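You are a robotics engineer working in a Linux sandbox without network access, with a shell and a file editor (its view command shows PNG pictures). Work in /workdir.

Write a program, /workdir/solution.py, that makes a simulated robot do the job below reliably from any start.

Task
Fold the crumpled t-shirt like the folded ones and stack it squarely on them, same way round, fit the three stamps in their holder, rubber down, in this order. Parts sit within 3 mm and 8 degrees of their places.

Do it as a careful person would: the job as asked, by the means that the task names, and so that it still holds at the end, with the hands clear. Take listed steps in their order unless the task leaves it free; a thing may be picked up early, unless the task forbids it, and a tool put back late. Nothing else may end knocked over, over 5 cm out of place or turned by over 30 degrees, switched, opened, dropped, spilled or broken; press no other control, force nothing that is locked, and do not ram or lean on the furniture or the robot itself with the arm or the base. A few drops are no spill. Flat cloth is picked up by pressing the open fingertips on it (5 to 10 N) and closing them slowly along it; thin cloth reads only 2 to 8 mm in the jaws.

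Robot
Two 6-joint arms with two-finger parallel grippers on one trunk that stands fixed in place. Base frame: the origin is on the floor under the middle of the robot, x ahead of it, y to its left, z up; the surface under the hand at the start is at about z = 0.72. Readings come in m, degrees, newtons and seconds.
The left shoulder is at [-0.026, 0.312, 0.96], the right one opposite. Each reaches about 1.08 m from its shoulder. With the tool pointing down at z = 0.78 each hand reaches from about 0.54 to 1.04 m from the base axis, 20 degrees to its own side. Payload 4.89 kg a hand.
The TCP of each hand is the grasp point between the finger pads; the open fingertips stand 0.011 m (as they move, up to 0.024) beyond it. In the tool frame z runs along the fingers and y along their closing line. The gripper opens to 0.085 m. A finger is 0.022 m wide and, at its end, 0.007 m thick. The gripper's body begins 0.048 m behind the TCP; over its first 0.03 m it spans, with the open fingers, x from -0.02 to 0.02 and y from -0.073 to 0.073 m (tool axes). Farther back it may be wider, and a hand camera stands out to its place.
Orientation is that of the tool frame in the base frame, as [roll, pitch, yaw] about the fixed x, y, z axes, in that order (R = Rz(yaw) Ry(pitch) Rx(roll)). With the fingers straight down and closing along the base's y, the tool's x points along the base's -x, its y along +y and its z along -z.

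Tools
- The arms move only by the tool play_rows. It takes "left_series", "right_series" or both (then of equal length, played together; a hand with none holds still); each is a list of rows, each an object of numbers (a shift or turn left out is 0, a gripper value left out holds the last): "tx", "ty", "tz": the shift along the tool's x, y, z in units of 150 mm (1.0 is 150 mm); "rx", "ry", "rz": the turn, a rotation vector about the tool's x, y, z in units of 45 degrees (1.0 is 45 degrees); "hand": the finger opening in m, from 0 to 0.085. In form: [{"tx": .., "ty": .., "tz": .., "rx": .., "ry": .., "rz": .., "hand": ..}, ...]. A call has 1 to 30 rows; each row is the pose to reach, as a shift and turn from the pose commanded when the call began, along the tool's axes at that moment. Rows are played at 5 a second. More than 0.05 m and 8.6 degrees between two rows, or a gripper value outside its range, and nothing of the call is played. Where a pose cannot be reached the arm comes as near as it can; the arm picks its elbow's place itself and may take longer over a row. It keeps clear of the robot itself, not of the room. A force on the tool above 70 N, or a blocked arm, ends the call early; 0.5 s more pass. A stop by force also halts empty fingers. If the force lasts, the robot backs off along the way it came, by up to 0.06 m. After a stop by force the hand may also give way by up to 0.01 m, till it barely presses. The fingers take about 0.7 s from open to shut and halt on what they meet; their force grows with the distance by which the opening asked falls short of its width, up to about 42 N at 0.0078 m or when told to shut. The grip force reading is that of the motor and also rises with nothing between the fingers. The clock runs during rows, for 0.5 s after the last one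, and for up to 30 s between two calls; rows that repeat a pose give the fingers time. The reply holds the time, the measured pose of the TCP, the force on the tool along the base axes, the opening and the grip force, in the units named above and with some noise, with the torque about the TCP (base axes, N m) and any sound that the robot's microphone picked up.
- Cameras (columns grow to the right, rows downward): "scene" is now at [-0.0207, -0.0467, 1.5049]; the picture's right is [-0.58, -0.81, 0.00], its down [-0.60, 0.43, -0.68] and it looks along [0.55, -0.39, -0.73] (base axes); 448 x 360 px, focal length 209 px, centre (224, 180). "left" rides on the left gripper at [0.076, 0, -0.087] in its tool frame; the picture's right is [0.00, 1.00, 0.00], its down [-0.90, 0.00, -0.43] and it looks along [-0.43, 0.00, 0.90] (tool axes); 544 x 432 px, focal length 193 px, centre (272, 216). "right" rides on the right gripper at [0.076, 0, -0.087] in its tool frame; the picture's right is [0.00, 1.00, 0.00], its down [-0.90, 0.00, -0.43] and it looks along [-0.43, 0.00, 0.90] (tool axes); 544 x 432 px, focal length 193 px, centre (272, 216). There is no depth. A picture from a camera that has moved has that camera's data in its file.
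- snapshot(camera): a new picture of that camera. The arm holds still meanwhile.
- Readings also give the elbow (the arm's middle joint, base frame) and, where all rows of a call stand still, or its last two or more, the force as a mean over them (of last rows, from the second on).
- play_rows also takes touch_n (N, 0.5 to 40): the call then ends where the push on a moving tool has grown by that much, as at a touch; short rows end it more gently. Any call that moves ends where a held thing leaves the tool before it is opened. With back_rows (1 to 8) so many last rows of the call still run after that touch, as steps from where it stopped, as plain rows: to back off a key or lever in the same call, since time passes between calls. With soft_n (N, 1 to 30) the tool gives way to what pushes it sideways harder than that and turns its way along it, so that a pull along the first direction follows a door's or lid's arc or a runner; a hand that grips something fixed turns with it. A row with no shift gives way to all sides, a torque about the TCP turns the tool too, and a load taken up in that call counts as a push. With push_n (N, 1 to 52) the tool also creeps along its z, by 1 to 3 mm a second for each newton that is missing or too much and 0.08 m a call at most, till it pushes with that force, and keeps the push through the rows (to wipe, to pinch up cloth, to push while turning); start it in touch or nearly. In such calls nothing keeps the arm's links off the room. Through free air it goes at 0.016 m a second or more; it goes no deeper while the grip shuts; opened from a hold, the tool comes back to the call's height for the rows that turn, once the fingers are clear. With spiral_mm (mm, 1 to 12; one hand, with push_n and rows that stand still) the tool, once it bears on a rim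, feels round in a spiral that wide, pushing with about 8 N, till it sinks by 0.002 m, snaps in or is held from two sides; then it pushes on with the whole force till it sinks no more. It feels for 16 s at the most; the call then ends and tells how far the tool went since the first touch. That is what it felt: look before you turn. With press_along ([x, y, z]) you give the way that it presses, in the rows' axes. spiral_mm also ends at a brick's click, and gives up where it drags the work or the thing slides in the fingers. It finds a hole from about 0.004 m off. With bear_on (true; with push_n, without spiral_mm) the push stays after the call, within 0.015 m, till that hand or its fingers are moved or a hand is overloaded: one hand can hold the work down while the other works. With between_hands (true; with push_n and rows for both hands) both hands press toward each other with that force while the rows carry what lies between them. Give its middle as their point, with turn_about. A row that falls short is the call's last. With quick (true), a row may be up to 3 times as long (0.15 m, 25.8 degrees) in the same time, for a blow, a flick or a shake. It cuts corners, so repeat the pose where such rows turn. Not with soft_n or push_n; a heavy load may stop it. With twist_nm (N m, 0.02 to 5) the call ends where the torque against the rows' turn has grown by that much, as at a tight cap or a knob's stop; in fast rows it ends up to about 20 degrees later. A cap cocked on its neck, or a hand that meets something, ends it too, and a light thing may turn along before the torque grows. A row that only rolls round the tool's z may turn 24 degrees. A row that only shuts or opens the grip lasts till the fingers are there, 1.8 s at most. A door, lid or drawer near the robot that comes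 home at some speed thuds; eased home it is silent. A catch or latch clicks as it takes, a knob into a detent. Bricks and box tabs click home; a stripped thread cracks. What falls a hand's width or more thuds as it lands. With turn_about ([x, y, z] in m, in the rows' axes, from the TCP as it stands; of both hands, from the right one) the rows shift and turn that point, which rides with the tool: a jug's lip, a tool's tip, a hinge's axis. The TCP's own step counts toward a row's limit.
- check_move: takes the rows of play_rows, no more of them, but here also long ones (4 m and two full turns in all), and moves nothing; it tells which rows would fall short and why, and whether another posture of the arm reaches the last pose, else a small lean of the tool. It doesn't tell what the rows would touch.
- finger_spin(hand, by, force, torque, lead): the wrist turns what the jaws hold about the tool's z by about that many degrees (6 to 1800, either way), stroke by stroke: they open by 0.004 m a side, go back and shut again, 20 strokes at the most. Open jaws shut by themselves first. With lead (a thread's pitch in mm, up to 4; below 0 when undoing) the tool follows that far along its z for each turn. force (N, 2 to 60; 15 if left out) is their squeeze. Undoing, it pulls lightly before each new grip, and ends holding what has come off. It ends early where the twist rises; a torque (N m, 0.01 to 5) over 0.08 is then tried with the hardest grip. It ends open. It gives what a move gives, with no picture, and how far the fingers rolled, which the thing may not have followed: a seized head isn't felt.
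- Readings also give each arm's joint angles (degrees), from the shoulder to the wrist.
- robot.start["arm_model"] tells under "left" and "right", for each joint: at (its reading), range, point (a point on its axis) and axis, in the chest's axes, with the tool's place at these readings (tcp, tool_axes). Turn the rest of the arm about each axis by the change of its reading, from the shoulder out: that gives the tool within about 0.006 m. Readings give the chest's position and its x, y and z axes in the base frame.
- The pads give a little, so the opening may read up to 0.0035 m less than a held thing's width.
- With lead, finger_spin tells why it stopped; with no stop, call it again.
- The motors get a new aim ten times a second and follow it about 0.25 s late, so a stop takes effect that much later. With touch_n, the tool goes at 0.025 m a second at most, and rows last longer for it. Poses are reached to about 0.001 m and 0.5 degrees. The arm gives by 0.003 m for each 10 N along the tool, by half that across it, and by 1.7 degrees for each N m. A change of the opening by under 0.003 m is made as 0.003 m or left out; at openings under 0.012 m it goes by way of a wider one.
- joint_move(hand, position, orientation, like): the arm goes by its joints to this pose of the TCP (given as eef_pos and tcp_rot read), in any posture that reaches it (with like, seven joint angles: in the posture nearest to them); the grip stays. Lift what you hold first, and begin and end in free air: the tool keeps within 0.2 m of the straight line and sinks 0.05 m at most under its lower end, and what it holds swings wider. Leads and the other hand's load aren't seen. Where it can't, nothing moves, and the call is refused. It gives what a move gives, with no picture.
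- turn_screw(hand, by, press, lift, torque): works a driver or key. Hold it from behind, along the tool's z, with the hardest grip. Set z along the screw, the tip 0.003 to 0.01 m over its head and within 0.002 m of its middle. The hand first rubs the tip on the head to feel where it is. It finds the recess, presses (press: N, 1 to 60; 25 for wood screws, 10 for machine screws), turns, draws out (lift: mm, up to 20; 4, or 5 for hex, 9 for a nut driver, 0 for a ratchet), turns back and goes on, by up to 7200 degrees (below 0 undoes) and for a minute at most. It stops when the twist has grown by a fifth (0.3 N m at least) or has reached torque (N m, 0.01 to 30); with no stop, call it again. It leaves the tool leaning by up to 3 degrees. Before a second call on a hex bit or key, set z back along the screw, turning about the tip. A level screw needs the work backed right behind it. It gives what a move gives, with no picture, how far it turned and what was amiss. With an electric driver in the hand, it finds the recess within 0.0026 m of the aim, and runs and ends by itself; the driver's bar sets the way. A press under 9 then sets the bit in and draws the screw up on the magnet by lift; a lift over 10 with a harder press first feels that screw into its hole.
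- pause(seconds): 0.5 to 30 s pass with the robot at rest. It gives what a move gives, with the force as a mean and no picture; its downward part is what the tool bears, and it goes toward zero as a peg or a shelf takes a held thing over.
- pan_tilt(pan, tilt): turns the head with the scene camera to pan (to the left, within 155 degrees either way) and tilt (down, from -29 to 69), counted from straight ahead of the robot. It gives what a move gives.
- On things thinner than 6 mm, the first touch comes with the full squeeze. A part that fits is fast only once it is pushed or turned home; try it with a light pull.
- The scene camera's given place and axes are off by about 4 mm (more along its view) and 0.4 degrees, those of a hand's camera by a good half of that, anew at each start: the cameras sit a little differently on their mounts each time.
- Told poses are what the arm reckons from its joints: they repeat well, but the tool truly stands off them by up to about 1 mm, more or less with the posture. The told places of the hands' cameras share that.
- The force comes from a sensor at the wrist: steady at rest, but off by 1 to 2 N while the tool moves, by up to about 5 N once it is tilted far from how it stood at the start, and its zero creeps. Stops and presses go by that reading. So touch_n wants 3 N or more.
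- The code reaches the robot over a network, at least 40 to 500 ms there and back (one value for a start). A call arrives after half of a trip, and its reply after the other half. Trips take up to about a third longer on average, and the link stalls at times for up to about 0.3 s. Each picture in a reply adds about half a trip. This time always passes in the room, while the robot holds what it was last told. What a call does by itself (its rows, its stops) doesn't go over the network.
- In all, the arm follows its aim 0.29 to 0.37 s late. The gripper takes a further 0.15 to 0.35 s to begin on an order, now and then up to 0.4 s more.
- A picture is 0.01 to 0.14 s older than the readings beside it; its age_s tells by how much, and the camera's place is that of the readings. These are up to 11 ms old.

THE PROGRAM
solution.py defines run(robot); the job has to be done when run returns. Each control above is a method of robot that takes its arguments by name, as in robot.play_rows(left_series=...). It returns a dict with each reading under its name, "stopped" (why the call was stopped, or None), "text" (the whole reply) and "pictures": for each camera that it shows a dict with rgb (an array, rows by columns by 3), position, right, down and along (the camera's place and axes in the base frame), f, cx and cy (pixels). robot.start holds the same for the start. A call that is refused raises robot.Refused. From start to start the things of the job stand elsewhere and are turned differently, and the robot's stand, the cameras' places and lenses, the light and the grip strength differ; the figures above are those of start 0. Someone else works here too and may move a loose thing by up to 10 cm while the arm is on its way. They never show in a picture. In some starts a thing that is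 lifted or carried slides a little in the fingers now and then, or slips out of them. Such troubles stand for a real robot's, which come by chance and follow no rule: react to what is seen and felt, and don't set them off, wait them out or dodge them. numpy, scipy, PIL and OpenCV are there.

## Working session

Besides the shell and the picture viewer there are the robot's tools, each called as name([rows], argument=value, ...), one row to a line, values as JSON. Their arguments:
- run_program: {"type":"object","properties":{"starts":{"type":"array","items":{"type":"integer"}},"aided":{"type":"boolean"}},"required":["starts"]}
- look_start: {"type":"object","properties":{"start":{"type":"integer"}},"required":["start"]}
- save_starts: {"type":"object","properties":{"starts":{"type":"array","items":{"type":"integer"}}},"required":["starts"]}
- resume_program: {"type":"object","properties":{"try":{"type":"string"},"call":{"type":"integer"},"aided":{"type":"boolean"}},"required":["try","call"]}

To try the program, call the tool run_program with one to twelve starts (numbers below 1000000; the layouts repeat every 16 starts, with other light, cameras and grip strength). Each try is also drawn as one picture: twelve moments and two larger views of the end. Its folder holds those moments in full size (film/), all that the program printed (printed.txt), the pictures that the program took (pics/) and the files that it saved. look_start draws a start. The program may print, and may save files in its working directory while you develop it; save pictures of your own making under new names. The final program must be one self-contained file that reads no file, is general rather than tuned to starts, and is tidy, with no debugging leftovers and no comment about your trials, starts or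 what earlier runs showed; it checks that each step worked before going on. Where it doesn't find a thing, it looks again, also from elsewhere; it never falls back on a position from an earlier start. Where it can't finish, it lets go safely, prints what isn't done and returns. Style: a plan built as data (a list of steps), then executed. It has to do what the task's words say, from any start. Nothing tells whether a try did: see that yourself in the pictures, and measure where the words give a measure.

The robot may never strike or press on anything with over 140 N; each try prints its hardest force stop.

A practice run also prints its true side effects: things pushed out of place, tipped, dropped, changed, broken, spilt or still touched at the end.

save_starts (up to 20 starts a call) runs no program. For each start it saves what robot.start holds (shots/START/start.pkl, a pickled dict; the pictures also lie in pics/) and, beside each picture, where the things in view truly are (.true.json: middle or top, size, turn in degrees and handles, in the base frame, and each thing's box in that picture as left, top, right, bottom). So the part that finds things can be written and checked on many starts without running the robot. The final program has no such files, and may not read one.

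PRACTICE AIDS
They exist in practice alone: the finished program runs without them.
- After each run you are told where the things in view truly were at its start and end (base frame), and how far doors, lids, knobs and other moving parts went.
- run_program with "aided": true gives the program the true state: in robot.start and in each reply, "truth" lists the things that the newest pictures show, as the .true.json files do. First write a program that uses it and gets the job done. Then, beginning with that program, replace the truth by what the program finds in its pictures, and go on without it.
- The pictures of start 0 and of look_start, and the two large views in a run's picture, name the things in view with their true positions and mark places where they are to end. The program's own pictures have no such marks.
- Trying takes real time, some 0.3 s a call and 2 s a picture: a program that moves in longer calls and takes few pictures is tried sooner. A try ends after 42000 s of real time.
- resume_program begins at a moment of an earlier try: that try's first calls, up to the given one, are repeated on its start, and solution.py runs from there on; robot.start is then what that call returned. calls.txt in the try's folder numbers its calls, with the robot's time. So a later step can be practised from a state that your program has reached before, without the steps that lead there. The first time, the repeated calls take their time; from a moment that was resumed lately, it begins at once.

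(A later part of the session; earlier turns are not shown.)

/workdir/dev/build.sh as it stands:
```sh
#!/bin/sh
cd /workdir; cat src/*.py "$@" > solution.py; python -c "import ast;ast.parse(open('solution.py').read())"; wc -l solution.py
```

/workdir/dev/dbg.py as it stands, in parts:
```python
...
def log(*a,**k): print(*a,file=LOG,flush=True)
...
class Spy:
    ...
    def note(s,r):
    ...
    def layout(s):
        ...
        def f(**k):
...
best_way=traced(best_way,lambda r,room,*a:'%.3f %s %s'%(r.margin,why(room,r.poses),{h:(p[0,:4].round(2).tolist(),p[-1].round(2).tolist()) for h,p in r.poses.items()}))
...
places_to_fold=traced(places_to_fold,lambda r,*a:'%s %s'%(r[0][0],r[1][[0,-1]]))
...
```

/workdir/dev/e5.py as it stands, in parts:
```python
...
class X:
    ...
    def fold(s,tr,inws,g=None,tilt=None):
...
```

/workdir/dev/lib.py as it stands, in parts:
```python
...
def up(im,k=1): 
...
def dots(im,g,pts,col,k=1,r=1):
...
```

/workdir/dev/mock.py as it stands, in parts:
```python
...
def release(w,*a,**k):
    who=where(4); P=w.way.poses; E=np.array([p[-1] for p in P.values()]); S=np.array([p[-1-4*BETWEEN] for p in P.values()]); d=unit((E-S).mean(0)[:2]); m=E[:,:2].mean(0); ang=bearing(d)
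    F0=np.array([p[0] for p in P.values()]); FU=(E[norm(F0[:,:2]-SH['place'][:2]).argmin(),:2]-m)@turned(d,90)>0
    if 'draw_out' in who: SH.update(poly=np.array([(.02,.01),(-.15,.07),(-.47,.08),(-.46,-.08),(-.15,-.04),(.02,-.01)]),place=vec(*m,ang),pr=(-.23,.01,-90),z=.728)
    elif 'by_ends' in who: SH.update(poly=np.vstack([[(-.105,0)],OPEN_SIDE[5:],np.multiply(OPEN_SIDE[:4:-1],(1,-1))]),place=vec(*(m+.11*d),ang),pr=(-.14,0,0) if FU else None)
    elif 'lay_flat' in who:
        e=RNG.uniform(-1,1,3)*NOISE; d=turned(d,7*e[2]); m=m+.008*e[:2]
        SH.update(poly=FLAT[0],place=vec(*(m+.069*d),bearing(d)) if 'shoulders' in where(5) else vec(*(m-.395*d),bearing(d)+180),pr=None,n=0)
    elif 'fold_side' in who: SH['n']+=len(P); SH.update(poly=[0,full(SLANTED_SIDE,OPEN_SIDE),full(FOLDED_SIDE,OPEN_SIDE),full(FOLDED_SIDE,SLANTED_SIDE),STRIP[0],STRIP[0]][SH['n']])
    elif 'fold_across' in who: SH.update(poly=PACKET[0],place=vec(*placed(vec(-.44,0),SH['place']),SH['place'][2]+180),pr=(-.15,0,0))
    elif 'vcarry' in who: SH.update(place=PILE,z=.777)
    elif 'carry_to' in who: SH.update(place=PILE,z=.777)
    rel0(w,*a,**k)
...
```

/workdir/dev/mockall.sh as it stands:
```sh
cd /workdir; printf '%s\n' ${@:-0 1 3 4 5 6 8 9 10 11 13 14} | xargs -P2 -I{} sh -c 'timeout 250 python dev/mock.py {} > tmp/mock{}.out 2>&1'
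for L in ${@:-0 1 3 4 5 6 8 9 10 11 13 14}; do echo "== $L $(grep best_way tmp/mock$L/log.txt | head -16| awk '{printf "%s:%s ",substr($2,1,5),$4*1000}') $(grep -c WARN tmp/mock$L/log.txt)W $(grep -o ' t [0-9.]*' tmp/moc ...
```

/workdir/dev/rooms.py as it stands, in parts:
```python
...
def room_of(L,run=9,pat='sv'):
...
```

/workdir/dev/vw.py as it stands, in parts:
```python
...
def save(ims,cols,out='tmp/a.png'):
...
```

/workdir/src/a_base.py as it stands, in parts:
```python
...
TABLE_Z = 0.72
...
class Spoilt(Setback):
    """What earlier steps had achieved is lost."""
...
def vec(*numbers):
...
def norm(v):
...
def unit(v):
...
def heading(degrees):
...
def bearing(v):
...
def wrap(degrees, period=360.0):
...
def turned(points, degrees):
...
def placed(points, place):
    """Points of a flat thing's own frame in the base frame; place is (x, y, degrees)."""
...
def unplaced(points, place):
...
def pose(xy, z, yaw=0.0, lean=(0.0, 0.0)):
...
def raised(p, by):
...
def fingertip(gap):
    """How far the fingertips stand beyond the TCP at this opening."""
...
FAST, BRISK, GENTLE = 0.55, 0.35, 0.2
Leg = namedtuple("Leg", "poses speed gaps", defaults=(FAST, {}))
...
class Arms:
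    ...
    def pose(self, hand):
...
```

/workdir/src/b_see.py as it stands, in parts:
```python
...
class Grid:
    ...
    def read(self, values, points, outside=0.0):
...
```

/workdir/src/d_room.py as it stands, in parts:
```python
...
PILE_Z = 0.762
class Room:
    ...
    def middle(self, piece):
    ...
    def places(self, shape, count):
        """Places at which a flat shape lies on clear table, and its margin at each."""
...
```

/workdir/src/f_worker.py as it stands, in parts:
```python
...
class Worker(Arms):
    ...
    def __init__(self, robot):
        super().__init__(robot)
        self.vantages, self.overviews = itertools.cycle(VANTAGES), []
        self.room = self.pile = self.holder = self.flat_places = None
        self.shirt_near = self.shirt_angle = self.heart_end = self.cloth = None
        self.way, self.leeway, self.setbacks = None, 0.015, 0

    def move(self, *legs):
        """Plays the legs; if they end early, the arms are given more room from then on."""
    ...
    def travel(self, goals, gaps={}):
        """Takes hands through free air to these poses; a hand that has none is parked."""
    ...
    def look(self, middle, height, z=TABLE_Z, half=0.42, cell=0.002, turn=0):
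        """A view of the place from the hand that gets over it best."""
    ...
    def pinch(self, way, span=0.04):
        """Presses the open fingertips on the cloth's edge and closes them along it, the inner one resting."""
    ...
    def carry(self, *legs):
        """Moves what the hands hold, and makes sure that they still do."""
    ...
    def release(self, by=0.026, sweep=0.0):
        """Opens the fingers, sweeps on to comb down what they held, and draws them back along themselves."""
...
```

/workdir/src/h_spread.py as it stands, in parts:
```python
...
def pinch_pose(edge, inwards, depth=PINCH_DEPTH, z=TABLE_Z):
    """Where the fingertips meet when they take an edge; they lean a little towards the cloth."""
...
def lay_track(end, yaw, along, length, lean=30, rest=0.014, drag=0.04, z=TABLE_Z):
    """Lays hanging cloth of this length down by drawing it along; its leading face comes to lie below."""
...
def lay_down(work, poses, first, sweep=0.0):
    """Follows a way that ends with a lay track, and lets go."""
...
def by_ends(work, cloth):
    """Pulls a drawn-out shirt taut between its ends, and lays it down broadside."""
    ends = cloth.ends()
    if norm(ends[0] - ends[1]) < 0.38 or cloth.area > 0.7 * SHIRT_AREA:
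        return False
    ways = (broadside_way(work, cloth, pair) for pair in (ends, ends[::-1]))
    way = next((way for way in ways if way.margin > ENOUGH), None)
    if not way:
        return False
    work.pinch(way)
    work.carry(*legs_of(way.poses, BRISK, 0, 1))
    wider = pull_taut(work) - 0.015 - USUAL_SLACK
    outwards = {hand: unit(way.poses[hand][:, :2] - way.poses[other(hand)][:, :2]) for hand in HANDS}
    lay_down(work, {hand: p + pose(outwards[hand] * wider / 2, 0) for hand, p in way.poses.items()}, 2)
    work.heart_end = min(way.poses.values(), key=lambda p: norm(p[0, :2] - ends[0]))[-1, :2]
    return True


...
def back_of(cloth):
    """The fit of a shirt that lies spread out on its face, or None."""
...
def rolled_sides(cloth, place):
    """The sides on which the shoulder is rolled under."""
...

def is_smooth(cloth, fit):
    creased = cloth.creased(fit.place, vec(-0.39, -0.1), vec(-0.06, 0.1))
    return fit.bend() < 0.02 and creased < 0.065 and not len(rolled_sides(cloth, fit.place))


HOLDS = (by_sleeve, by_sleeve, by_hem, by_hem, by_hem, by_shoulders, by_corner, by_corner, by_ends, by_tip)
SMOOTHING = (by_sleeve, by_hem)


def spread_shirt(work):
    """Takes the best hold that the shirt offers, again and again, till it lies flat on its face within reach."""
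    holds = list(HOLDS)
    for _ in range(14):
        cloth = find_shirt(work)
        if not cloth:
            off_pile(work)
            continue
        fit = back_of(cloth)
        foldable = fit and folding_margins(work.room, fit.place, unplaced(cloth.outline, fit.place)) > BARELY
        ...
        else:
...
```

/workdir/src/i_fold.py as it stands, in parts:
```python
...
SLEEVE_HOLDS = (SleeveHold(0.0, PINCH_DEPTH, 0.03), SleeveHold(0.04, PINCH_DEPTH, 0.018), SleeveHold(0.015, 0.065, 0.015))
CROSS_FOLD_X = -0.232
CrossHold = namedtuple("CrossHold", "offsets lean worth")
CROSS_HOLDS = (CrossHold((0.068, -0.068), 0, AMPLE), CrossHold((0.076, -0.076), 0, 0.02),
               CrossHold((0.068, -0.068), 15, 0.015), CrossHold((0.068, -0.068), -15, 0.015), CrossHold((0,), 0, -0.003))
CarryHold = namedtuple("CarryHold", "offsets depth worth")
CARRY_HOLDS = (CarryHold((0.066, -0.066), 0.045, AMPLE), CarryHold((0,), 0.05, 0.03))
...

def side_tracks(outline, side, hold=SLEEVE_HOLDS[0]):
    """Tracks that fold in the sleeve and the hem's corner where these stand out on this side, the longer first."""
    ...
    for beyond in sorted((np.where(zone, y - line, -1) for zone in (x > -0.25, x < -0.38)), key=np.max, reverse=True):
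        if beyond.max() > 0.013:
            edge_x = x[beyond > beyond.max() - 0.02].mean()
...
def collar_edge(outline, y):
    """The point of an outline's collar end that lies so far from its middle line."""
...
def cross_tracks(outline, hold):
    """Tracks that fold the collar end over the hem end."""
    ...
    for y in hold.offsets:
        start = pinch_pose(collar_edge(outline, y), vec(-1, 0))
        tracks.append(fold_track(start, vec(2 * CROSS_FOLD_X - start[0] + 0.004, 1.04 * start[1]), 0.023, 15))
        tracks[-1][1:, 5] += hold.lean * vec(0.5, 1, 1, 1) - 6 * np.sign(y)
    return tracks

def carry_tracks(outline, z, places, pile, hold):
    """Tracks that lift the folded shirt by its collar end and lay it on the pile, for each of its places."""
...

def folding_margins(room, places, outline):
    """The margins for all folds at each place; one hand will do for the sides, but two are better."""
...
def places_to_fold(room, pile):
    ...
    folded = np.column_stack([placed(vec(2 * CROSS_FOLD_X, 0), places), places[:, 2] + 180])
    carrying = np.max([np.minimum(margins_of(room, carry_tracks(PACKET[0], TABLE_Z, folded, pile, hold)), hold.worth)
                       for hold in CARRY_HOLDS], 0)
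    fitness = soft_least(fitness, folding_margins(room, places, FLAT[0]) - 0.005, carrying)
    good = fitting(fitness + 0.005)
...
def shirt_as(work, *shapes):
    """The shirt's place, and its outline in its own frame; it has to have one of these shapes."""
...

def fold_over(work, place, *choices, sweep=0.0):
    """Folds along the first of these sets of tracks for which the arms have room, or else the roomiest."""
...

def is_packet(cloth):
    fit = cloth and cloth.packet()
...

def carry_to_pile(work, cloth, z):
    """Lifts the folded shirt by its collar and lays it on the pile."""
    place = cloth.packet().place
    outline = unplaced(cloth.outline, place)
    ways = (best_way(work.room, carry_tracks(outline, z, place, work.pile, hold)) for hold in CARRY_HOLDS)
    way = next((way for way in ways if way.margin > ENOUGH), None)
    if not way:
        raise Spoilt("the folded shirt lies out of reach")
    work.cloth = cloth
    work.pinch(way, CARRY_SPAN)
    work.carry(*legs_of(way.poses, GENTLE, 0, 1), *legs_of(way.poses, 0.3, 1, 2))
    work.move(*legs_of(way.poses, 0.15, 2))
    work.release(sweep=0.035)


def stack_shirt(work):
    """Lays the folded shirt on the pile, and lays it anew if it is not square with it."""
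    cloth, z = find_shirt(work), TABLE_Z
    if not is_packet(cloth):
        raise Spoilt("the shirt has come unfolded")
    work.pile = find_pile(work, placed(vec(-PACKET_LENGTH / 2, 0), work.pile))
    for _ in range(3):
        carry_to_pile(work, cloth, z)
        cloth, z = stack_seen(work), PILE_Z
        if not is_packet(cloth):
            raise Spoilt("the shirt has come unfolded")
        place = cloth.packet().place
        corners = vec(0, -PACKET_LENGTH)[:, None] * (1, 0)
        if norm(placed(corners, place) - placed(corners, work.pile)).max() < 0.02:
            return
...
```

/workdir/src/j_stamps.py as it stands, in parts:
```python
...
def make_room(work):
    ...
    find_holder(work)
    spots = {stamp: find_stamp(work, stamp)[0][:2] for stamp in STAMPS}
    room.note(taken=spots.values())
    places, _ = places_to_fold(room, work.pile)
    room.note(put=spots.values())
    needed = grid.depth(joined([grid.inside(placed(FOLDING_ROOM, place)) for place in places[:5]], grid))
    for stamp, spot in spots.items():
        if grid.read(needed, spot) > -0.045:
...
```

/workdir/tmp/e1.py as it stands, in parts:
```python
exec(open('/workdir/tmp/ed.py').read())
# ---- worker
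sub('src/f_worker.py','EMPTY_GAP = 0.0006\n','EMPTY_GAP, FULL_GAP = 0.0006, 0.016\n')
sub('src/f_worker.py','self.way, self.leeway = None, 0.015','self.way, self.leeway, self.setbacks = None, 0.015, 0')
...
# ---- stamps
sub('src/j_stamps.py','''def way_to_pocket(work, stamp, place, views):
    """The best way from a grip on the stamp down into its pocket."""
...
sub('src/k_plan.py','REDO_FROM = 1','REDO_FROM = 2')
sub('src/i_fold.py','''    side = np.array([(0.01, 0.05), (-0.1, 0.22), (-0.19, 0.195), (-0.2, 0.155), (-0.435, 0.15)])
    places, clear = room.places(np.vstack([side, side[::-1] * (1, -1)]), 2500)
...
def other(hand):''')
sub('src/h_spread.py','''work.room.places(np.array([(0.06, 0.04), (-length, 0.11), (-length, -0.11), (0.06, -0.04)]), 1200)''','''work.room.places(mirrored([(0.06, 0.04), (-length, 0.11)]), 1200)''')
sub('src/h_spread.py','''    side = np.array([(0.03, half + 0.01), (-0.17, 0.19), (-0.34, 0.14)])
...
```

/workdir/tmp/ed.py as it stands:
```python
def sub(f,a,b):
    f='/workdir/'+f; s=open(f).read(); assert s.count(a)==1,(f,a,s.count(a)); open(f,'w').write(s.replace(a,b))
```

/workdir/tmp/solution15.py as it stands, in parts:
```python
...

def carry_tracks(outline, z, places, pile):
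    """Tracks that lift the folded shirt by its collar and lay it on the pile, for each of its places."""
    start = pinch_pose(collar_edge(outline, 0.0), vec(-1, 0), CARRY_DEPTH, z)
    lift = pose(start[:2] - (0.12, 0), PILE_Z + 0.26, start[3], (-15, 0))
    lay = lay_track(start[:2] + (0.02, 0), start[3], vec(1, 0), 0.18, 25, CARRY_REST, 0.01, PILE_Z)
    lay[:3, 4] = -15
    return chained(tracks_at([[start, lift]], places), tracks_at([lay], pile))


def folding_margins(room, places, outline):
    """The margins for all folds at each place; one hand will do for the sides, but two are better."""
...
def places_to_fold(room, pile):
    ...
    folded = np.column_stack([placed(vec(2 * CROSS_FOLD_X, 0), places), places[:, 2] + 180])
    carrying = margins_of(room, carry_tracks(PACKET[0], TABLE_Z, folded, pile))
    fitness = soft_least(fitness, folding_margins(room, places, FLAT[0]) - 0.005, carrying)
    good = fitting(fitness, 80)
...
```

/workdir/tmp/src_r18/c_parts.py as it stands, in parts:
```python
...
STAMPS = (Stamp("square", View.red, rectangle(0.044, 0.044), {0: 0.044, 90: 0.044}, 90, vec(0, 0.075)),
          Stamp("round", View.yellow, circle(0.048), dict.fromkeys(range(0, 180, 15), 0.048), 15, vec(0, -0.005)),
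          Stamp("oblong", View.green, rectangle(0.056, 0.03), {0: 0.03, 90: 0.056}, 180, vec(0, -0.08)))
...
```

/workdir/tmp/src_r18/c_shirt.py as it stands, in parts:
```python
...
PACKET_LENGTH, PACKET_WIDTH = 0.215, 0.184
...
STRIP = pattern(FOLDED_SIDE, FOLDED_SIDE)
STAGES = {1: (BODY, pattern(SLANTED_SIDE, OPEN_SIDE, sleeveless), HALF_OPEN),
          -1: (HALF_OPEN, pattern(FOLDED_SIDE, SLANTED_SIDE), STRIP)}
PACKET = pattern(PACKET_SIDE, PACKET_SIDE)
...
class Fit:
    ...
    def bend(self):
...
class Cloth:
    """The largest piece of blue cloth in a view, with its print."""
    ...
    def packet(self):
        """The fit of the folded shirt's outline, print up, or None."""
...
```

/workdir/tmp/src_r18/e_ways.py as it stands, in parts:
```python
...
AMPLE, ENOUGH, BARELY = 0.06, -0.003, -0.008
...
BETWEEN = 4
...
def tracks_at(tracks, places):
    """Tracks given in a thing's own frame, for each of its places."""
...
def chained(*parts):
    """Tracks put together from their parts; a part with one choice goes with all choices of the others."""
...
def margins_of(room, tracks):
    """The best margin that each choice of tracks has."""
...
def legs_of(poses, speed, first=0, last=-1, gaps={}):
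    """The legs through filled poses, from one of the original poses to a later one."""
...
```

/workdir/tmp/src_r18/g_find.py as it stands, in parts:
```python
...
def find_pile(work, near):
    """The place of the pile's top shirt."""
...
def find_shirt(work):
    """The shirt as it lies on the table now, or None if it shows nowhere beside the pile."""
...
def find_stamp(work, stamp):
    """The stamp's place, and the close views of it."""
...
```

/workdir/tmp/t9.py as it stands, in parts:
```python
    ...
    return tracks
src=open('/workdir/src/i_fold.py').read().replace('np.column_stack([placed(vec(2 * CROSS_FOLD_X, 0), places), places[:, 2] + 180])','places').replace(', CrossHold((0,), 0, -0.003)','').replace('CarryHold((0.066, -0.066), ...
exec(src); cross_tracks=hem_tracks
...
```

View /workdir/tmp/a.png

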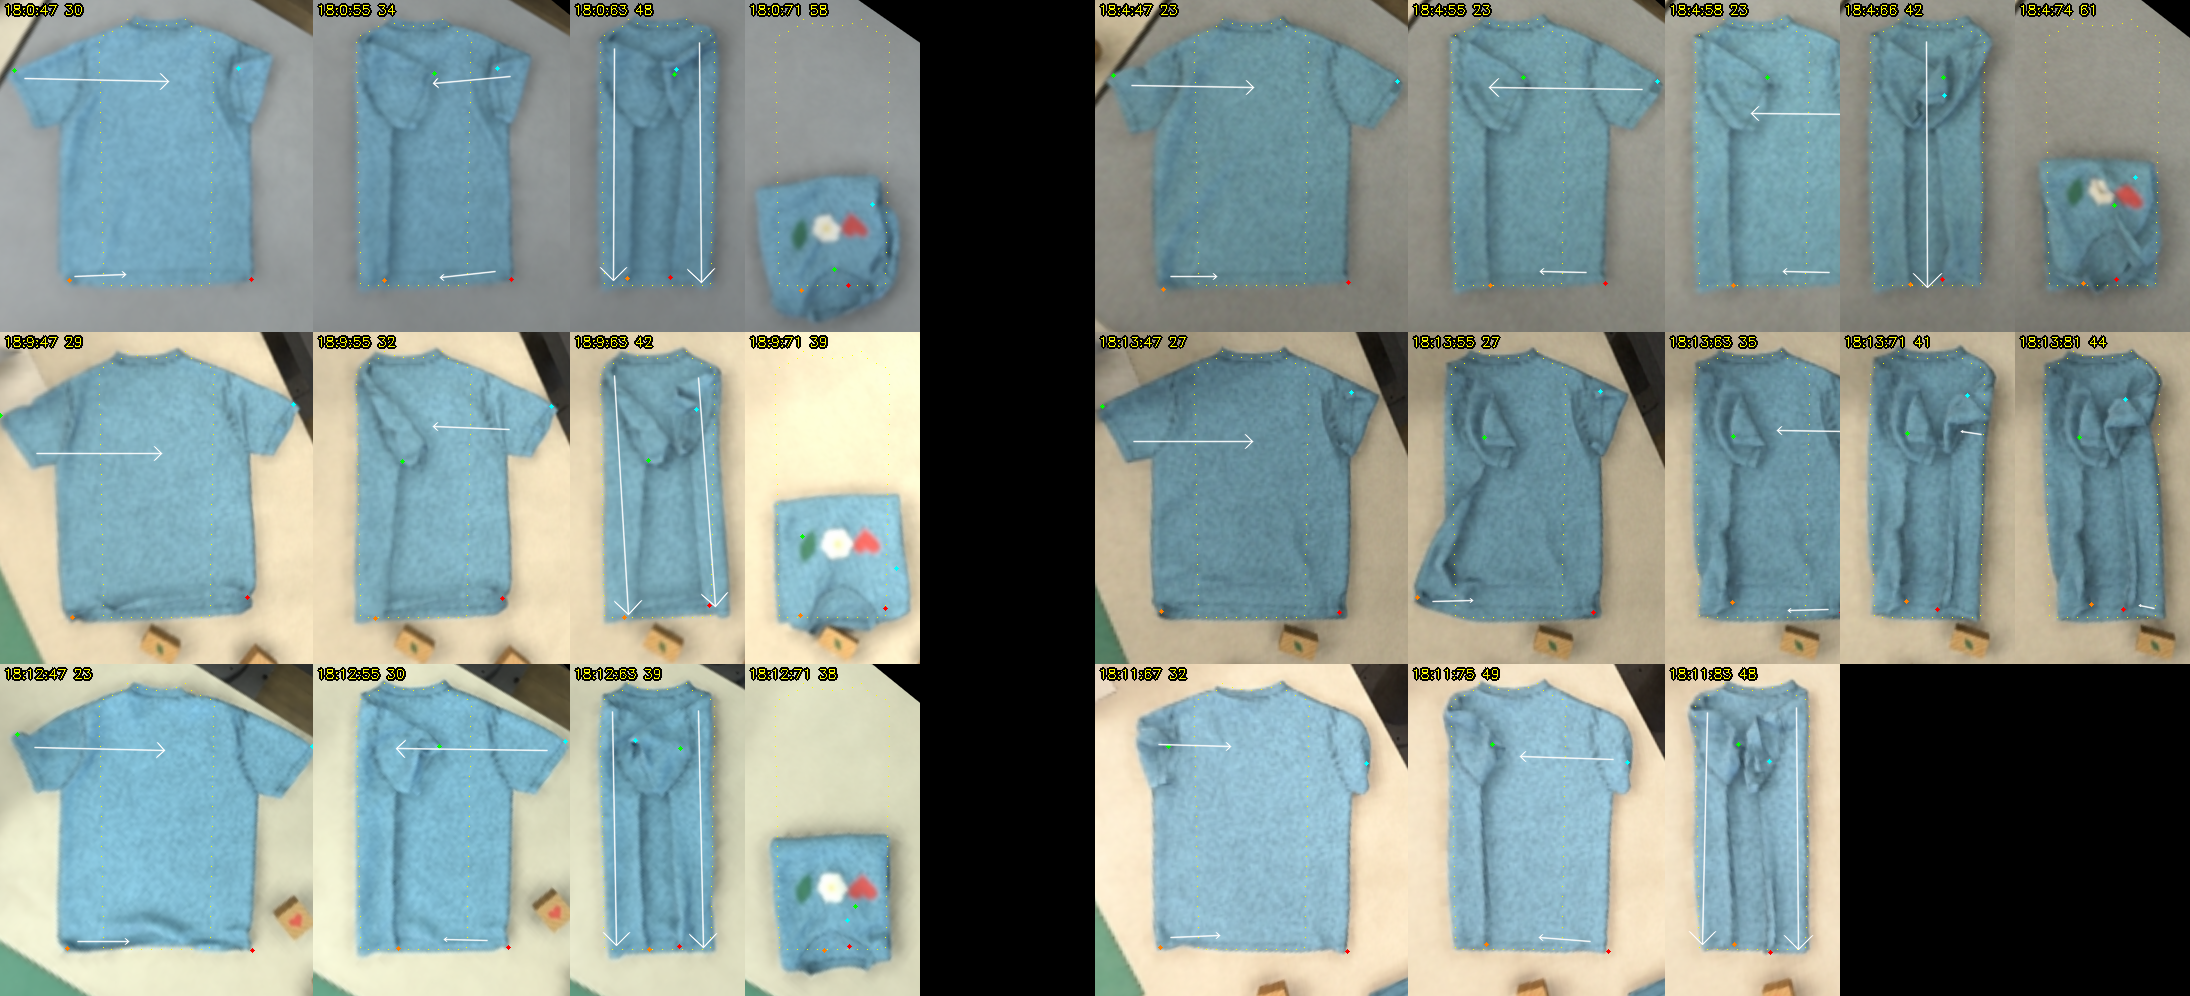

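```bash
cd /workdir; cat > tmp/e2.py <<'EOF'
exec(open('/workdir/tmp/ed.py').read())
sub('src/h_spread.py','''def is_smooth(cloth, fit):
    creased = cloth.creased(fit.place, vec(-0.39, -0.1), vec(-0.06, 0.1))
    return fit.bend() < 0.02 and creased < 0.065 and not len(rolled_sides(cloth, fit.place))


HOLDS = (by_sleeve, by_sleeve, by_hem, by_hem, by_hem, by_shoulders, by_corner, by_corner, by_ends, by_tip)
SMOOTHING = (by_sleeve, by_hem)
''','''def doubled_sides(cloth, place):
    """The sides on which the sleeve does not reach out as far as it should."""
    across = unplaced(cloth.outline, place)[:, 1]
    return [side for side in (1, -1) if (side * across).max() < 0.205]


def by_combing(work, cloth):
    """Combs a sleeve that lies doubled back outwards with shut fingers."""
    fit = back_of(cloth)
    for side in doubled_sides(cloth, fit.place) if fit else ():
        ends = np.array([(-0.08, 0.085), (-0.12, 0.25)]) * (1, side)
        outwards = unit(ends[1] - ends[0])
        way = best_way(work.room, tracks_at([pose(ends, TABLE_Z + 0.007, bearing(outwards) - 90, 15 * outwards)], fit.place))
        if way.margin > ENOUGH and side not in work.combed:
            (hand, poses), = way.poses.items()
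            work.combed.add(side)
            work.travel({hand: raised(poses[0], 0.04)}, {hand: 0.0})
            work.cloth = None
            work.move(Leg({hand: poses[0]}, 0.1), *legs_of(way.poses, 0.15), Leg({hand: raised(poses[-1], 0.04)}, GENTLE))
            return True
    return False


def is_smooth(cloth, fit):
    creased = cloth.creased(fit.place, vec(-0.39, -0.1), vec(-0.06, 0.1))
    sleeves_out = not len(rolled_sides(cloth, fit.place)) and not doubled_sides(cloth, fit.place)
    return fit.bend() < 0.02 and creased < 0.065 and sleeves_out


HOLDS = (*[by_sleeve] * 2, *[by_combing] * 5, *[by_hem] * 3, by_shoulders, *[by_corner] * 2, by_ends, by_tip)
SMOOTHING = (by_sleeve, by_combing, by_hem)
''')
sub('src/h_spread.py','for _ in range(14):','for _ in range(20):')
sub('src/h_spread.py','''    work.pinch(way)
    lay_down(work, way.poses, 0, 0.045 * face_up)
''','''    work.pinch(way)
    work.combed.clear()
    lay_down(work, way.poses, 0, 0.045 * face_up)
''')
sub('src/f_worker.py','self.way, self.leeway, self.setbacks = None, 0.015, 0','self.way, self.leeway, self.setbacks, self.combed = None, 0.015, 0, set()')
s=open('/workdir/src/i_fold.py').read()
a=s.index('CarryHold = '); b=s.index('def side_tracks')
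s=s[:a]+'''CROSS_DEPTH, CROSS_SPAN, CROSS_ARC = 0.045, 0.055, 0.2
CARRY_DEPTH, CARRY_SPAN = 0.05, 0.06


def fold_track(start, end, rest, lean=30, arc=0.4):
    """From a pinch in an arc over to the end, the fingers leaning back onto the fold."""
    over, t = end - start[:2], np.linspace(0.25, 1, 4)
    turn = 2 * wrap(bearing(over) - bearing(start[4:]))
    heights = 0.004 + (rest - 0.004) * t + arc * norm(over) * np.sin(np.pi * t)
    return np.vstack([start, pose(start[:2] + np.outer(1 - np.cos(np.pi * t), over / 2), TABLE_Z + heights,
                                  start[3] + turn * t, np.outer(-lean * t, unit(over)))])


'''+s[b:]
a=s.index('def carry_tracks'); b=s.index('def folding_margins')
s=s[:a]+'''def carry_tracks(outline, z, places, pile):
    """Tracks that lift the folded shirt by its collar and lay it on the pile, for each of its places."""
    start = pinch_pose(collar_edge(outline, 0), vec(-1, 0), CARRY_DEPTH, z)
    lift = [start, pose(start[:2] - (0.12, 0), PILE_Z + 0.23, start[3], (-15, 0))]
    lay = lay_track(vec(-0.035, 0), start[3], vec(1, 0), 0.17, 20, 0.02, 0.01, PILE_Z)
    lay[:3, 4] = -15
    return chained(tracks_at([lift], places), tracks_at([lay], pile))


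'''+s[b:]
open('/workdir/src/i_fold.py','w').write(s)
sub('src/i_fold.py','beyond.max() > 0.013','beyond.max() > 0.019')
sub('src/i_fold.py','''        start = pinch_pose(collar_edge(outline, y), vec(-1, 0))
        tracks.append(fold_track(start, vec(2 * CROSS_FOLD_X - start[0] + 0.004, 1.04 * start[1]), 0.023, 15))
''','''        start = pinch_pose(collar_edge(outline, y), vec(-1, 0), CROSS_DEPTH)
        tracks.append(fold_track(start, vec(2 * CROSS_FOLD_X - start[0] + 0.004, 1.04 * start[1]), 0.023, 15, CROSS_ARC))
''')
sub('src/i_fold.py','CrossHold((0,), 0, -0.003))','CrossHold((0,), 0, -0.008))')
sub('src/i_fold.py','''    carrying = np.max([np.minimum(margins_of(room, carry_tracks(PACKET[0], TABLE_Z, folded, pile, hold)), hold.worth)
                       for hold in CARRY_HOLDS], 0)
''','''    carrying = margins_of(room, carry_tracks(PACKET[0], TABLE_Z, folded, pile))
''')
s=open('/workdir/src/i_fold.py').read()
a=s.index('def fold_over'); b=s.index('def is_packet')
s=s[:a]+'''def first_with_room(work, place, choices):
    """The way along the first of these sets of tracks for which the arms have room, or else the roomiest."""
    ways = []
    for tracks in choices:
        ways.append(best_way(work.room, tracks_at(tracks, place)))
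        if ways[-1].margin > 0.005 * work.setbacks:
            break
    return max(ways, key=lambda way: way.margin)


def fold_over(work, way, span=0.04, sweep=0.0):
    if way.margin < BARELY + ENOUGH:
        raise Spoilt("the shirt lies out of reach")
    work.pinch(way, span)
    work.move(*legs_of(way.poses, GENTLE))
    work.release(sweep=sweep)


def fold_side(work, side):
    """Folds one side in, and again whatever of it still stands out."""
    for folds_left in range(4, -1, -1):
        place, outline = shirt_as(work, *STAGES[side])
        choices = [side_tracks(outline, side, hold) for hold in SLEEVE_HOLDS]
        if not choices[0]:
            return
        if folds_left:
            fold_over(work, first_with_room(work, place, (tracks[:count] for tracks in choices for count in (2, 1))))
    raise Spoilt("a side of the shirt still stands out")


def fold_across(work):
    """Folds the collar end over the hem end, which brings the collar and the print on top."""
    if is_packet(find_shirt(work)):
        return
    place, outline = shirt_as(work, STRIP)
    *two_handed, one_handed = (cross_tracks(outline, hold) for hold in CROSS_HOLDS)
    way = first_with_room(work, place, two_handed)
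    if way.margin < BARELY + 0.005 * work.setbacks:
        way = first_with_room(work, place, [one_handed])
    fold_over(work, way, CROSS_SPAN, 0.05)
    work.shirt_near = placed(vec(1.5 * CROSS_FOLD_X, 0), place)
    if not is_packet(find_shirt(work)):
        raise Spoilt("the folded shirt is not neat")


'''+s[b:]
a=s.index('def carry_to_pile'); b=s.index('def stack_shirt')
s=s[:a]+'''def carry_to_pile(work, cloth, z):
    """Lifts the folded shirt by its collar, lays it on the pile and tugs it to and fro till it lies straight."""
    place = cloth.packet().place
    way = best_way(work.room, carry_tracks(unplaced(cloth.outline, place), z, place, work.pile))
    if way.margin < BARELY:
        raise Spoilt("the folded shirt lies out of reach")
    (hand, poses), = way.poses.items()
    slack = [poses[-1] + pose(turned(vec(-0.035, y), work.pile[2]), -0.004) for y in (0.008, -0.008, 0)]
    work.cloth = cloth
    work.pinch(way, CARRY_SPAN)
    work.carry(*legs_of(way.poses, GENTLE, 0, 1), *legs_of(way.poses, 0.3, 1, 2))
    work.carry(*legs_of(way.poses, 0.15, 2), *(Leg({hand: p}, 0.15) for back in slack for p in (back, poses[-1])))
    work.release(sweep=0.035)


def pat_down(work, spots):
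    """Pats the shirt on the pile flat at these spots of the pile's own frame."""
    gap = 0.03
    tips = pose(spots, PILE_Z + 0.012 + fingertip(gap) - fingertip(0))
    (hand, poses), = best_way(work.room, tracks_at([tips], work.pile), may_lean=False).poses.items()
    work.travel({hand: raised(poses[0], 0.08)}, {hand: gap})
    for gap in (gap, 0.08):
        for p in poses[::BETWEEN]:
            p = raised(p, fingertip(gap) - fingertip(0.03))
            work.move(Leg({hand: raised(p, 0.06)}, GENTLE, {hand: gap}), Leg({hand: raised(p, 0.02)}, 0.12),
                      Leg({hand: p}, 0.05), Leg({hand: raised(p, 0.06)}, GENTLE))


'''+s[b:]
open('/workdir/src/i_fold.py','w').write(s)
EOF
python tmp/e2.py
cat > dev/e12.py <<'EOF'

CAP=135
def pair(work,middle,z,tag):
    across=heading(work.pile[2]+90)
    for k in (-1,1): work.look(middle+k*.055*across,.2,z,.05,.01)
    log('PAIR',SPY.n,tag,middle.round(4).tolist(),z,SPY.true['blue t-shirt']['top_z'])
def seen(work,tag,target,z1):
    c=Cloth(work.look(placed(vec(-PACKET_LENGTH/2,0),target),0.3,z1+.02,0.19,0.0015)); sh=SPY.true['blue t-shirt']; f=c.packet()
    o=unplaced(c.outline,target); log('SEEN',SPY.n,tag,target.round(4).tolist(),z1,'x %.3f %.3f y %.3f %.3f'%(o[:,0].min(),o[:,0].max(),o[:,1].min(),o[:,1].max()),'thick %.0f'%((sh['top_z']-z1)*1000),'share %.2f'%(f.share if f else 0))
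    log('   corners',unplaced(np.array(sh['corners']+[sh['neck']])[:,:2],target).round(3).tolist(),{k:v for k,v in sh.items() if k not in('own_corners','corners')},SPY.true.get('folded blue t-shirt'))
    pair(work,placed(vec(-PACKET_LENGTH/2,0),target),z1+.02,tag)
    return c
def stack_shirt(work):
    cloth=find_shirt(work)
    if not is_packet(cloth): raise Spoilt("the shirt has come unfolded")
    home=cloth.packet().place; cloth=seen(work,'folded',home,TABLE_Z)
    work.pile=find_pile(work,placed(vec(-PACKET_LENGTH/2,0),work.pile)); pair(work,placed(vec(-PACKET_LENGTH/2,0),work.pile),PILE_Z,'pile')
    carry_to_pile(work,cloth,TABLE_Z); seen(work,'laid',work.pile,PILE_Z)
    pat_down(work,np.array([(-.175,0),(-.12,0),(-.065,0)])); seen(work,'pats',work.pile,PILE_Z)
def setup(spy):
    global LAYOUT,CROSS_ARC; LAYOUT=spy.layout(); CROSS_ARC=.2 if LAYOUT in(0,2,9,3) else .36; log('ARC',CROSS_ARC)
PLAN=[s._replace(action=stack_shirt) if s.name.startswith('stack') else s for s in PLAN]
EOF
python - <<'EOF'
exec(open('/workdir/tmp/ed.py').read())
sub('dev/mock.py',"    elif 'vcarry' in who","    elif 'set_down' in who: k=min(ST,key=lambda k:norm(ST[k][:2]-F0[0,:2])); ST[k]=vec(*E[0,:2],ST[k][2]+E[0,3]-F0[0,3]); log('MOVED',k,F0[0,:2],E[0,:2])\n    elif 'vcarry' in who")
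EOF
sh dev/build.sh dev/dbg.py; NOISE=1 SEED=3 timeout 570 sh dev/mockall.sh 9 13 10 6; grep -h -E 'MOVED|places_to_fold' tmp/mock{9,13,10,6}/log.txt
```

```text
1928 solution.py
== 9  0W  t 28.0
TypeError: unhashable type: 'numpy.ndarray'
== 13  0W  t 27.8
TypeError: unhashable type: 'numpy.ndarray'
== 10  0W  t 31.8
TypeError: unhashable type: 'numpy.ndarray'
== 6  0W  t 27.2
TypeError: unhashable type: 'numpy.ndarray'
  # places_to_fold folding_margins 0.005 cpu 38.1
  # survey places_to_fold [   0.27    -0.013 -140.   ] [-0.009 -0.021] cpu 42.7
  # places_to_fold folding_margins 0.006 cpu 39.9
  # survey places_to_fold [   0.286    0.035 -140.   ] [-0.006 -0.016] cpu 45.6
  # places_to_fold folding_margins 0.012 cpu 37.1
  # survey places_to_fold [   0.262    0.069 -150.   ] [ 0.001 -0.01 ] cpu 49.0
  # places_to_fold folding_margins 0.019 cpu 27.8
  # survey places_to_fold [  0.589   0.122 120.   ] [-0.004 -0.015] cpu 32.9
```

```bash
cd /workdir; python - <<'EOF'
exec(open('/workdir/tmp/ed.py').read())
sub('src/j_stamps.py','''    spots = {stamp: find_stamp(work, stamp)[0][:2] for stamp in STAMPS}
    room.note(taken=spots.values())
    places, _ = places_to_fold(room, work.pile)
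    room.note(put=spots.values())
''','''    spots = [find_stamp(work, stamp)[0][:2] for stamp in STAMPS]
    room.note(taken=spots)
    places, _ = places_to_fold(room, work.pile)
    room.note(put=spots)
''')
sub('src/j_stamps.py','spots.items()','zip(STAMPS, spots)')
EOF
sed -i 's/timeout 250/timeout 400/' dev/mockall.sh
sh dev/build.sh dev/dbg.py; NOISE=1 SEED=3 timeout 575 sh dev/mockall.sh 9 13 10 6; grep -h -E 'MOVED|places_to_fold \[' tmp/mock{9,13,10,6}/log.txt
```

```text
1928 solution.py
== 9 stamp:2  0W  t 66.2
TypeError: __main__.Worker.release() argument after ** must be a mapping, not str
== 13 stamp:-6  0W  t 65.6
TypeError: __main__.Worker.release() argument after ** must be a mapping, not str
== 10 stamp:14  0W  t 70.4
TypeError: __main__.Worker.release() argument after ** must be a mapping, not str
== 6 stamp:7  0W  t 64.4
TypeError: __main__.Worker.release() argument after ** must be a mapping, not str
  # survey places_to_fold [   0.27    -0.013 -140.   ] [-0.009 -0.021] cpu 42.4
  # make_room places_to_fold [   0.363    0.07  -130.   ] [ 0.006 -0.006] cpu 48.5
MOVED square [0.424 0.517] [0.716 0.708]
  # survey places_to_fold [   0.286    0.035 -140.   ] [-0.006 -0.016] cpu 42.4
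  # make_room places_to_fold [   0.379    0.102 -130.   ] [ 0.006 -0.005] cpu 49.6
MOVED square [0.584 0.48 ] [0.724 0.708]
  # survey places_to_fold [   0.262    0.069 -150.   ] [ 0.001 -0.01 ] cpu 43.4
  # make_room places_to_fold [   0.278    0.101 -150.   ] [ 0.005 -0.006] cpu 47.5
MOVED square [0.608 0.462] [0.668 0.66 ]
  # survey places_to_fold [  0.589   0.122 120.   ] [-0.004 -0.015] cpu 29.6
  # make_room places_to_fold [  0.51    0.181 140.   ] [ 0.004 -0.007] cpu 33.0
MOVED square [0.684 0.273] [0.612 0.468]
```

```bash
cd /workdir; python - <<'EOF'
exec(open('/workdir/tmp/ed.py').read())
sub('dev/mock.py',"k=min(ST,key=lambda k:norm(ST[k][:2]-F0[0,:2])); ST[k]=vec(*E[0,:2],ST[k][2]+E[0,3]-F0[0,3]); log('MOVED',k,","n=min(ST,key=lambda k:norm(ST[k][:2]-F0[0,:2])); ST[n]=vec(*E[0,:2],ST[n][2]+E[0,3]-F0[0,3]); log('MOVED',n,")
EOF
NOISE=1 SEED=3 timeout 575 sh dev/mockall.sh 9 13 10 6; grep -h -E 'MOVED|places_to_fold \[' tmp/mock{9,13,10,6}/log.txt
```

```text
== 9 stamp:2 stamp:-6 draw_:77 broad:29 lay_f:15 first:-98 first:-23 first:-74 first:17 first:-19 first:49 first:-16 first:-9 first:-40 first:8 first:-21  3W  t 367.8
== 13 stamp:-6 stamp:21 draw_:66 broad:18 lay_f:22 first:-53 first:20 first:1 first:35 first:-9 first:24 carry:75 stamp:-6 stamp:110 stamp:29  5W  t 358.2
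== 10 stamp:14 draw_:64 broad:26 lay_f:15 first:3 first:-2 first:-2 first:-12 first:16 first:26 first:-4 first:20 carry:64 stamp:42 stamp:118 stamp:73  0W  t 339.8
== 6 stamp:7 stamp:-6 draw_:30 broad:33 lay_f:35 first:41 first:-22 first:8 first:-19 first:35 first:4 carry:40 stamp:7 stamp:101 stamp:-6  4W  t 353.0
  # survey places_to_fold [   0.27    -0.013 -140.   ] [-0.009 -0.021] cpu 38.8
  # make_room places_to_fold [   0.363    0.07  -130.   ] [ 0.006 -0.006] cpu 45.2
MOVED square [0.424 0.517] [0.716 0.708]
MOVED oblong [0.55  0.418] [0.716 0.62 ]
  # make_room places_to_fold [   0.363    0.07  -130.   ] [ 0.006 -0.006] cpu 46.1
MOVED square [0.716 0.708] [0.603 0.779]
MOVED round [0.523 0.738] [0.604 0.699]
MOVED oblong [0.716 0.62 ] [0.606 0.624]
  # survey places_to_fold [   0.286    0.035 -140.   ] [-0.006 -0.016] cpu 38.6
  # make_room places_to_fold [   0.379    0.102 -130.   ] [ 0.006 -0.005] cpu 45.9
MOVED square [0.584 0.48 ] [0.724 0.708]
MOVED oblong [0.47  0.445] [0.724 0.796]
  # make_room places_to_fold [   0.379    0.102 -130.   ] [ 0.006 -0.005] cpu 45.4
MOVED square [0.724 0.708] [0.607 0.782]
MOVED round [0.522 0.744] [0.608 0.702]
MOVED oblong [0.724 0.796] [0.609 0.627]
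  # survey places_to_fold [   0.262    0.069 -150.   ] [ 0.001 -0.01 ] cpu 41.4
  # make_room places_to_fold [   0.278    0.101 -150.   ] [ 0.005 -0.006] cpu 43.3
MOVED square [0.608 0.462] [0.668 0.66 ]
  # make_room places_to_fold [   0.278    0.101 -150.   ] [ 0.005 -0.006] cpu 49.5
MOVED square [0.668 0.66 ] [0.558 0.731]
MOVED round [0.467 0.739] [0.559 0.651]
MOVED oblong [0.465 0.614] [0.561 0.576]
  # survey places_to_fold [  0.589   0.122 120.   ] [-0.004 -0.015] cpu 29.6
  # make_room places_to_fold [  0.51    0.181 140.   ] [ 0.004 -0.007] cpu 32.4
MOVED square [0.684 0.273] [0.612 0.468]
MOVED oblong [0.535 0.168] [0.676 0.404]
  # make_room places_to_fold [  0.51    0.181 140.   ] [ 0.004 -0.007] cpu 31.1
MOVED square [0.612 0.468] [0.485 0.446]
MOVED round [0.445 0.363] [0.541 0.39 ]
MOVED oblong [0.676 0.404] [0.594 0.337]
```

```bash
cd /workdir; grep -h -E 'WARN|stamp_way' tmp/mock{9,13,6}/log.txt | cut -c1-200; cat > tmp/rp2.py <<'EOF'
exec(open('/workdir/dev/rooms.py').read())
ims=[]
SP={9:[(.716,.708),(.716,.62)],13:[(.724,.708),(.724,.796)],6:[(.612,.468),(.676,.404)]}
for L in (9,13,6):
    R,V,P=room_of(L); w=sum(v.seen for v in V); im=sum(v.rgb*v.seen[...,None] for v in V)/np.maximum(w,1)[...,None]
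    im[R.tall_distance<0]=im[R.tall_distance<0]*.5+(0,0,120); im[(R.clear_depth>0)&(R.clear_depth<.008)]=(0,255,0); im=up(im,4)
    dots(im,R.grid,np.array(SP[L]),(255,0,255),4,5); ims.append(im[:,:720].copy())
save(ims,3)
EOF
python tmp/rp2.py && echo OK
```

```text
  # stamp_way best_way 0.002 ltall@4.0:2,lnear@0.0:90 {'left': ([0.42, 0.52, 0.76, 25.95], [0.72, 0.71, 0.76, 1.07, 0.0, 0.0])} cpu 0.2
  # stamp_way best_way -0.006 ltall@4.0:-6,lroll@0.0:107 {'left': ([0.55, 0.42, 0.76, 125.0], [0.72, 0.62, 0.76, 1.07, 0.0, 0.0])} cpu 0.2
WARN margin left 14 [   0.696    0.634    0.867 -105.       0.       0.   ] -0.013289307698607446 0.05571923327157316
  # stamp_way best_way 0.002 ltall@0.0:2,lfar@1.0:200 {'left': ([0.72, 0.71, 0.76, 1.15], [0.6, 0.78, 0.76, 1.07, 0.0, 0.0])} cpu 0.2
  # stamp_way best_way 0.114 ltall@4.0:114,lroll@0.0:199 {'left': ([0.52, 0.74, 0.76, -15.02], [0.6, 0.7, 0.76, -13.93, 0.0, 0.0])} cpu 0.3
WARN margin left 7 [ 0.716  0.696  0.867 90.    -0.     0.   ] -0.02720000733435154 0.19263373228448932
WARN margin left 14 [  0.716   0.544   0.867 -90.     -0.      0.   ] -0.02720000733435154 0.1014640138407566
  # stamp_way best_way -0.006 ltall@0.0:-6,lfar@1.0:231 {'left': ([0.72, 0.62, 0.76, 1.41], [0.61, 0.62, 0.76, 1.07, 0.0, 0.0])} cpu 0.1
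  # stamp_way best_way -0.006 ltall@4.0:-6,lfar@2.0:193 {'left': ([0.58, 0.48, 0.76, 27.92], [0.72, 0.71, 0.76, 1.11, 0.0, 0.0])} cpu 0.2
  # stamp_way best_way 0.021 ltall@2.0:21,lnear@0.0:126 {'left': ([0.47, 0.45, 0.76, -40.01], [0.72, 0.8, 0.76, 1.11, 0.0, 0.0])} cpu 0.1
WARN margin right 3 [ 0.57   0.204  0.747 44.36  -7.823 -3.454] -0.009804953182069483 0.08058038010066315
WARN margin right 0 [ 0.57   0.204  0.747 44.36  -7.823 -3.454] -0.009804953182069483 0.08058038010066315
WARN margin right 1 [ 0.57   0.204  0.747 44.36  -7.823 -3.454] -0.009804953182069483 0.08058038010066315
WARN margin right 2 [ 0.57   0.204  0.747 44.36  -7.823 -3.454] -0.009804953182069483 0.08058038010066315
WARN margin left 14 [   0.704    0.635    0.867 -105.       0.       0.   ] -0.022220002941787245 0.05640476335617063
  # stamp_way best_way -0.006 ltall@0.0:-6,lfar@1.0:193 {'left': ([0.72, 0.71, 0.76, 1.18], [0.61, 0.78, 0.76, 1.11, 0.0, 0.0])} cpu 0.2
  # stamp_way best_way 0.110 ltall@4.0:110,lroll@0.0:198 {'left': ([0.52, 0.74, 0.76, -15.01], [0.61, 0.7, 0.76, -13.89, 0.0, 0.0])} cpu 0.3
  # stamp_way best_way 0.029 ltall@1.2:30,lroll@0.0:69 {'left': ([0.72, 0.8, 0.76, -88.79], [0.61, 0.63, 0.76, 91.11, 0.0, 0.0])} cpu 0.1
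  # stamp_way best_way 0.007 ltall@4.0:7,lroll@0.0:240 {'left': ([0.68, 0.27, 0.76, 41.99], [0.61, 0.47, 0.76, 45.0, 0.0, 0.0])} cpu 0.2
  # stamp_way best_way -0.006 ltall@4.0:-6,lself@1.0:187 {'left': ([0.53, 0.17, 0.76, 28.97], [0.68, 0.4, 0.76, 45.0, 0.0, 0.0])} cpu 0.1
WARN margin left 14 [  0.591   0.542   0.867 105.      0.      0.   ] -0.010575981333851816 0.1702474540954602
  # stamp_way best_way 0.007 ltall@0.0:7,lnear@4.0:142 {'left': ([0.61, 0.47, 0.76, 45.25], [0.48, 0.45, 0.76, 45.0, 0.0, 0.0])} cpu 0.2
  # stamp_way best_way 0.101 ltall@2.0:101,lnear@0.0:103 {'left': ([0.45, 0.36, 0.76, -0.01], [0.54, 0.39, 0.76, -0.0, 0.0, 0.0])} cpu 0.5
WARN margin left 13 [  0.633   0.475   0.875 105.      0.      0.   ] -0.037000000000000005 0.1539394170387343
WARN margin left 14 [  0.656   0.477   0.867 105.      0.      0.   ] -0.037000000000000005 0.15287889455415665
  # stamp_way best_way -0.006 ltall@0.0:-6,lroll@2.0:247 {'left': ([0.68, 0.4, 0.76, 45.1], [0.59, 0.34, 0.76, 45.0, 0.0, 0.0])} cpu 0.2
WARN margin left 0 [  0.622   0.474   0.878 105.      0.      0.   ] -0.028334145888686182 0.1545031932344383
OK
```

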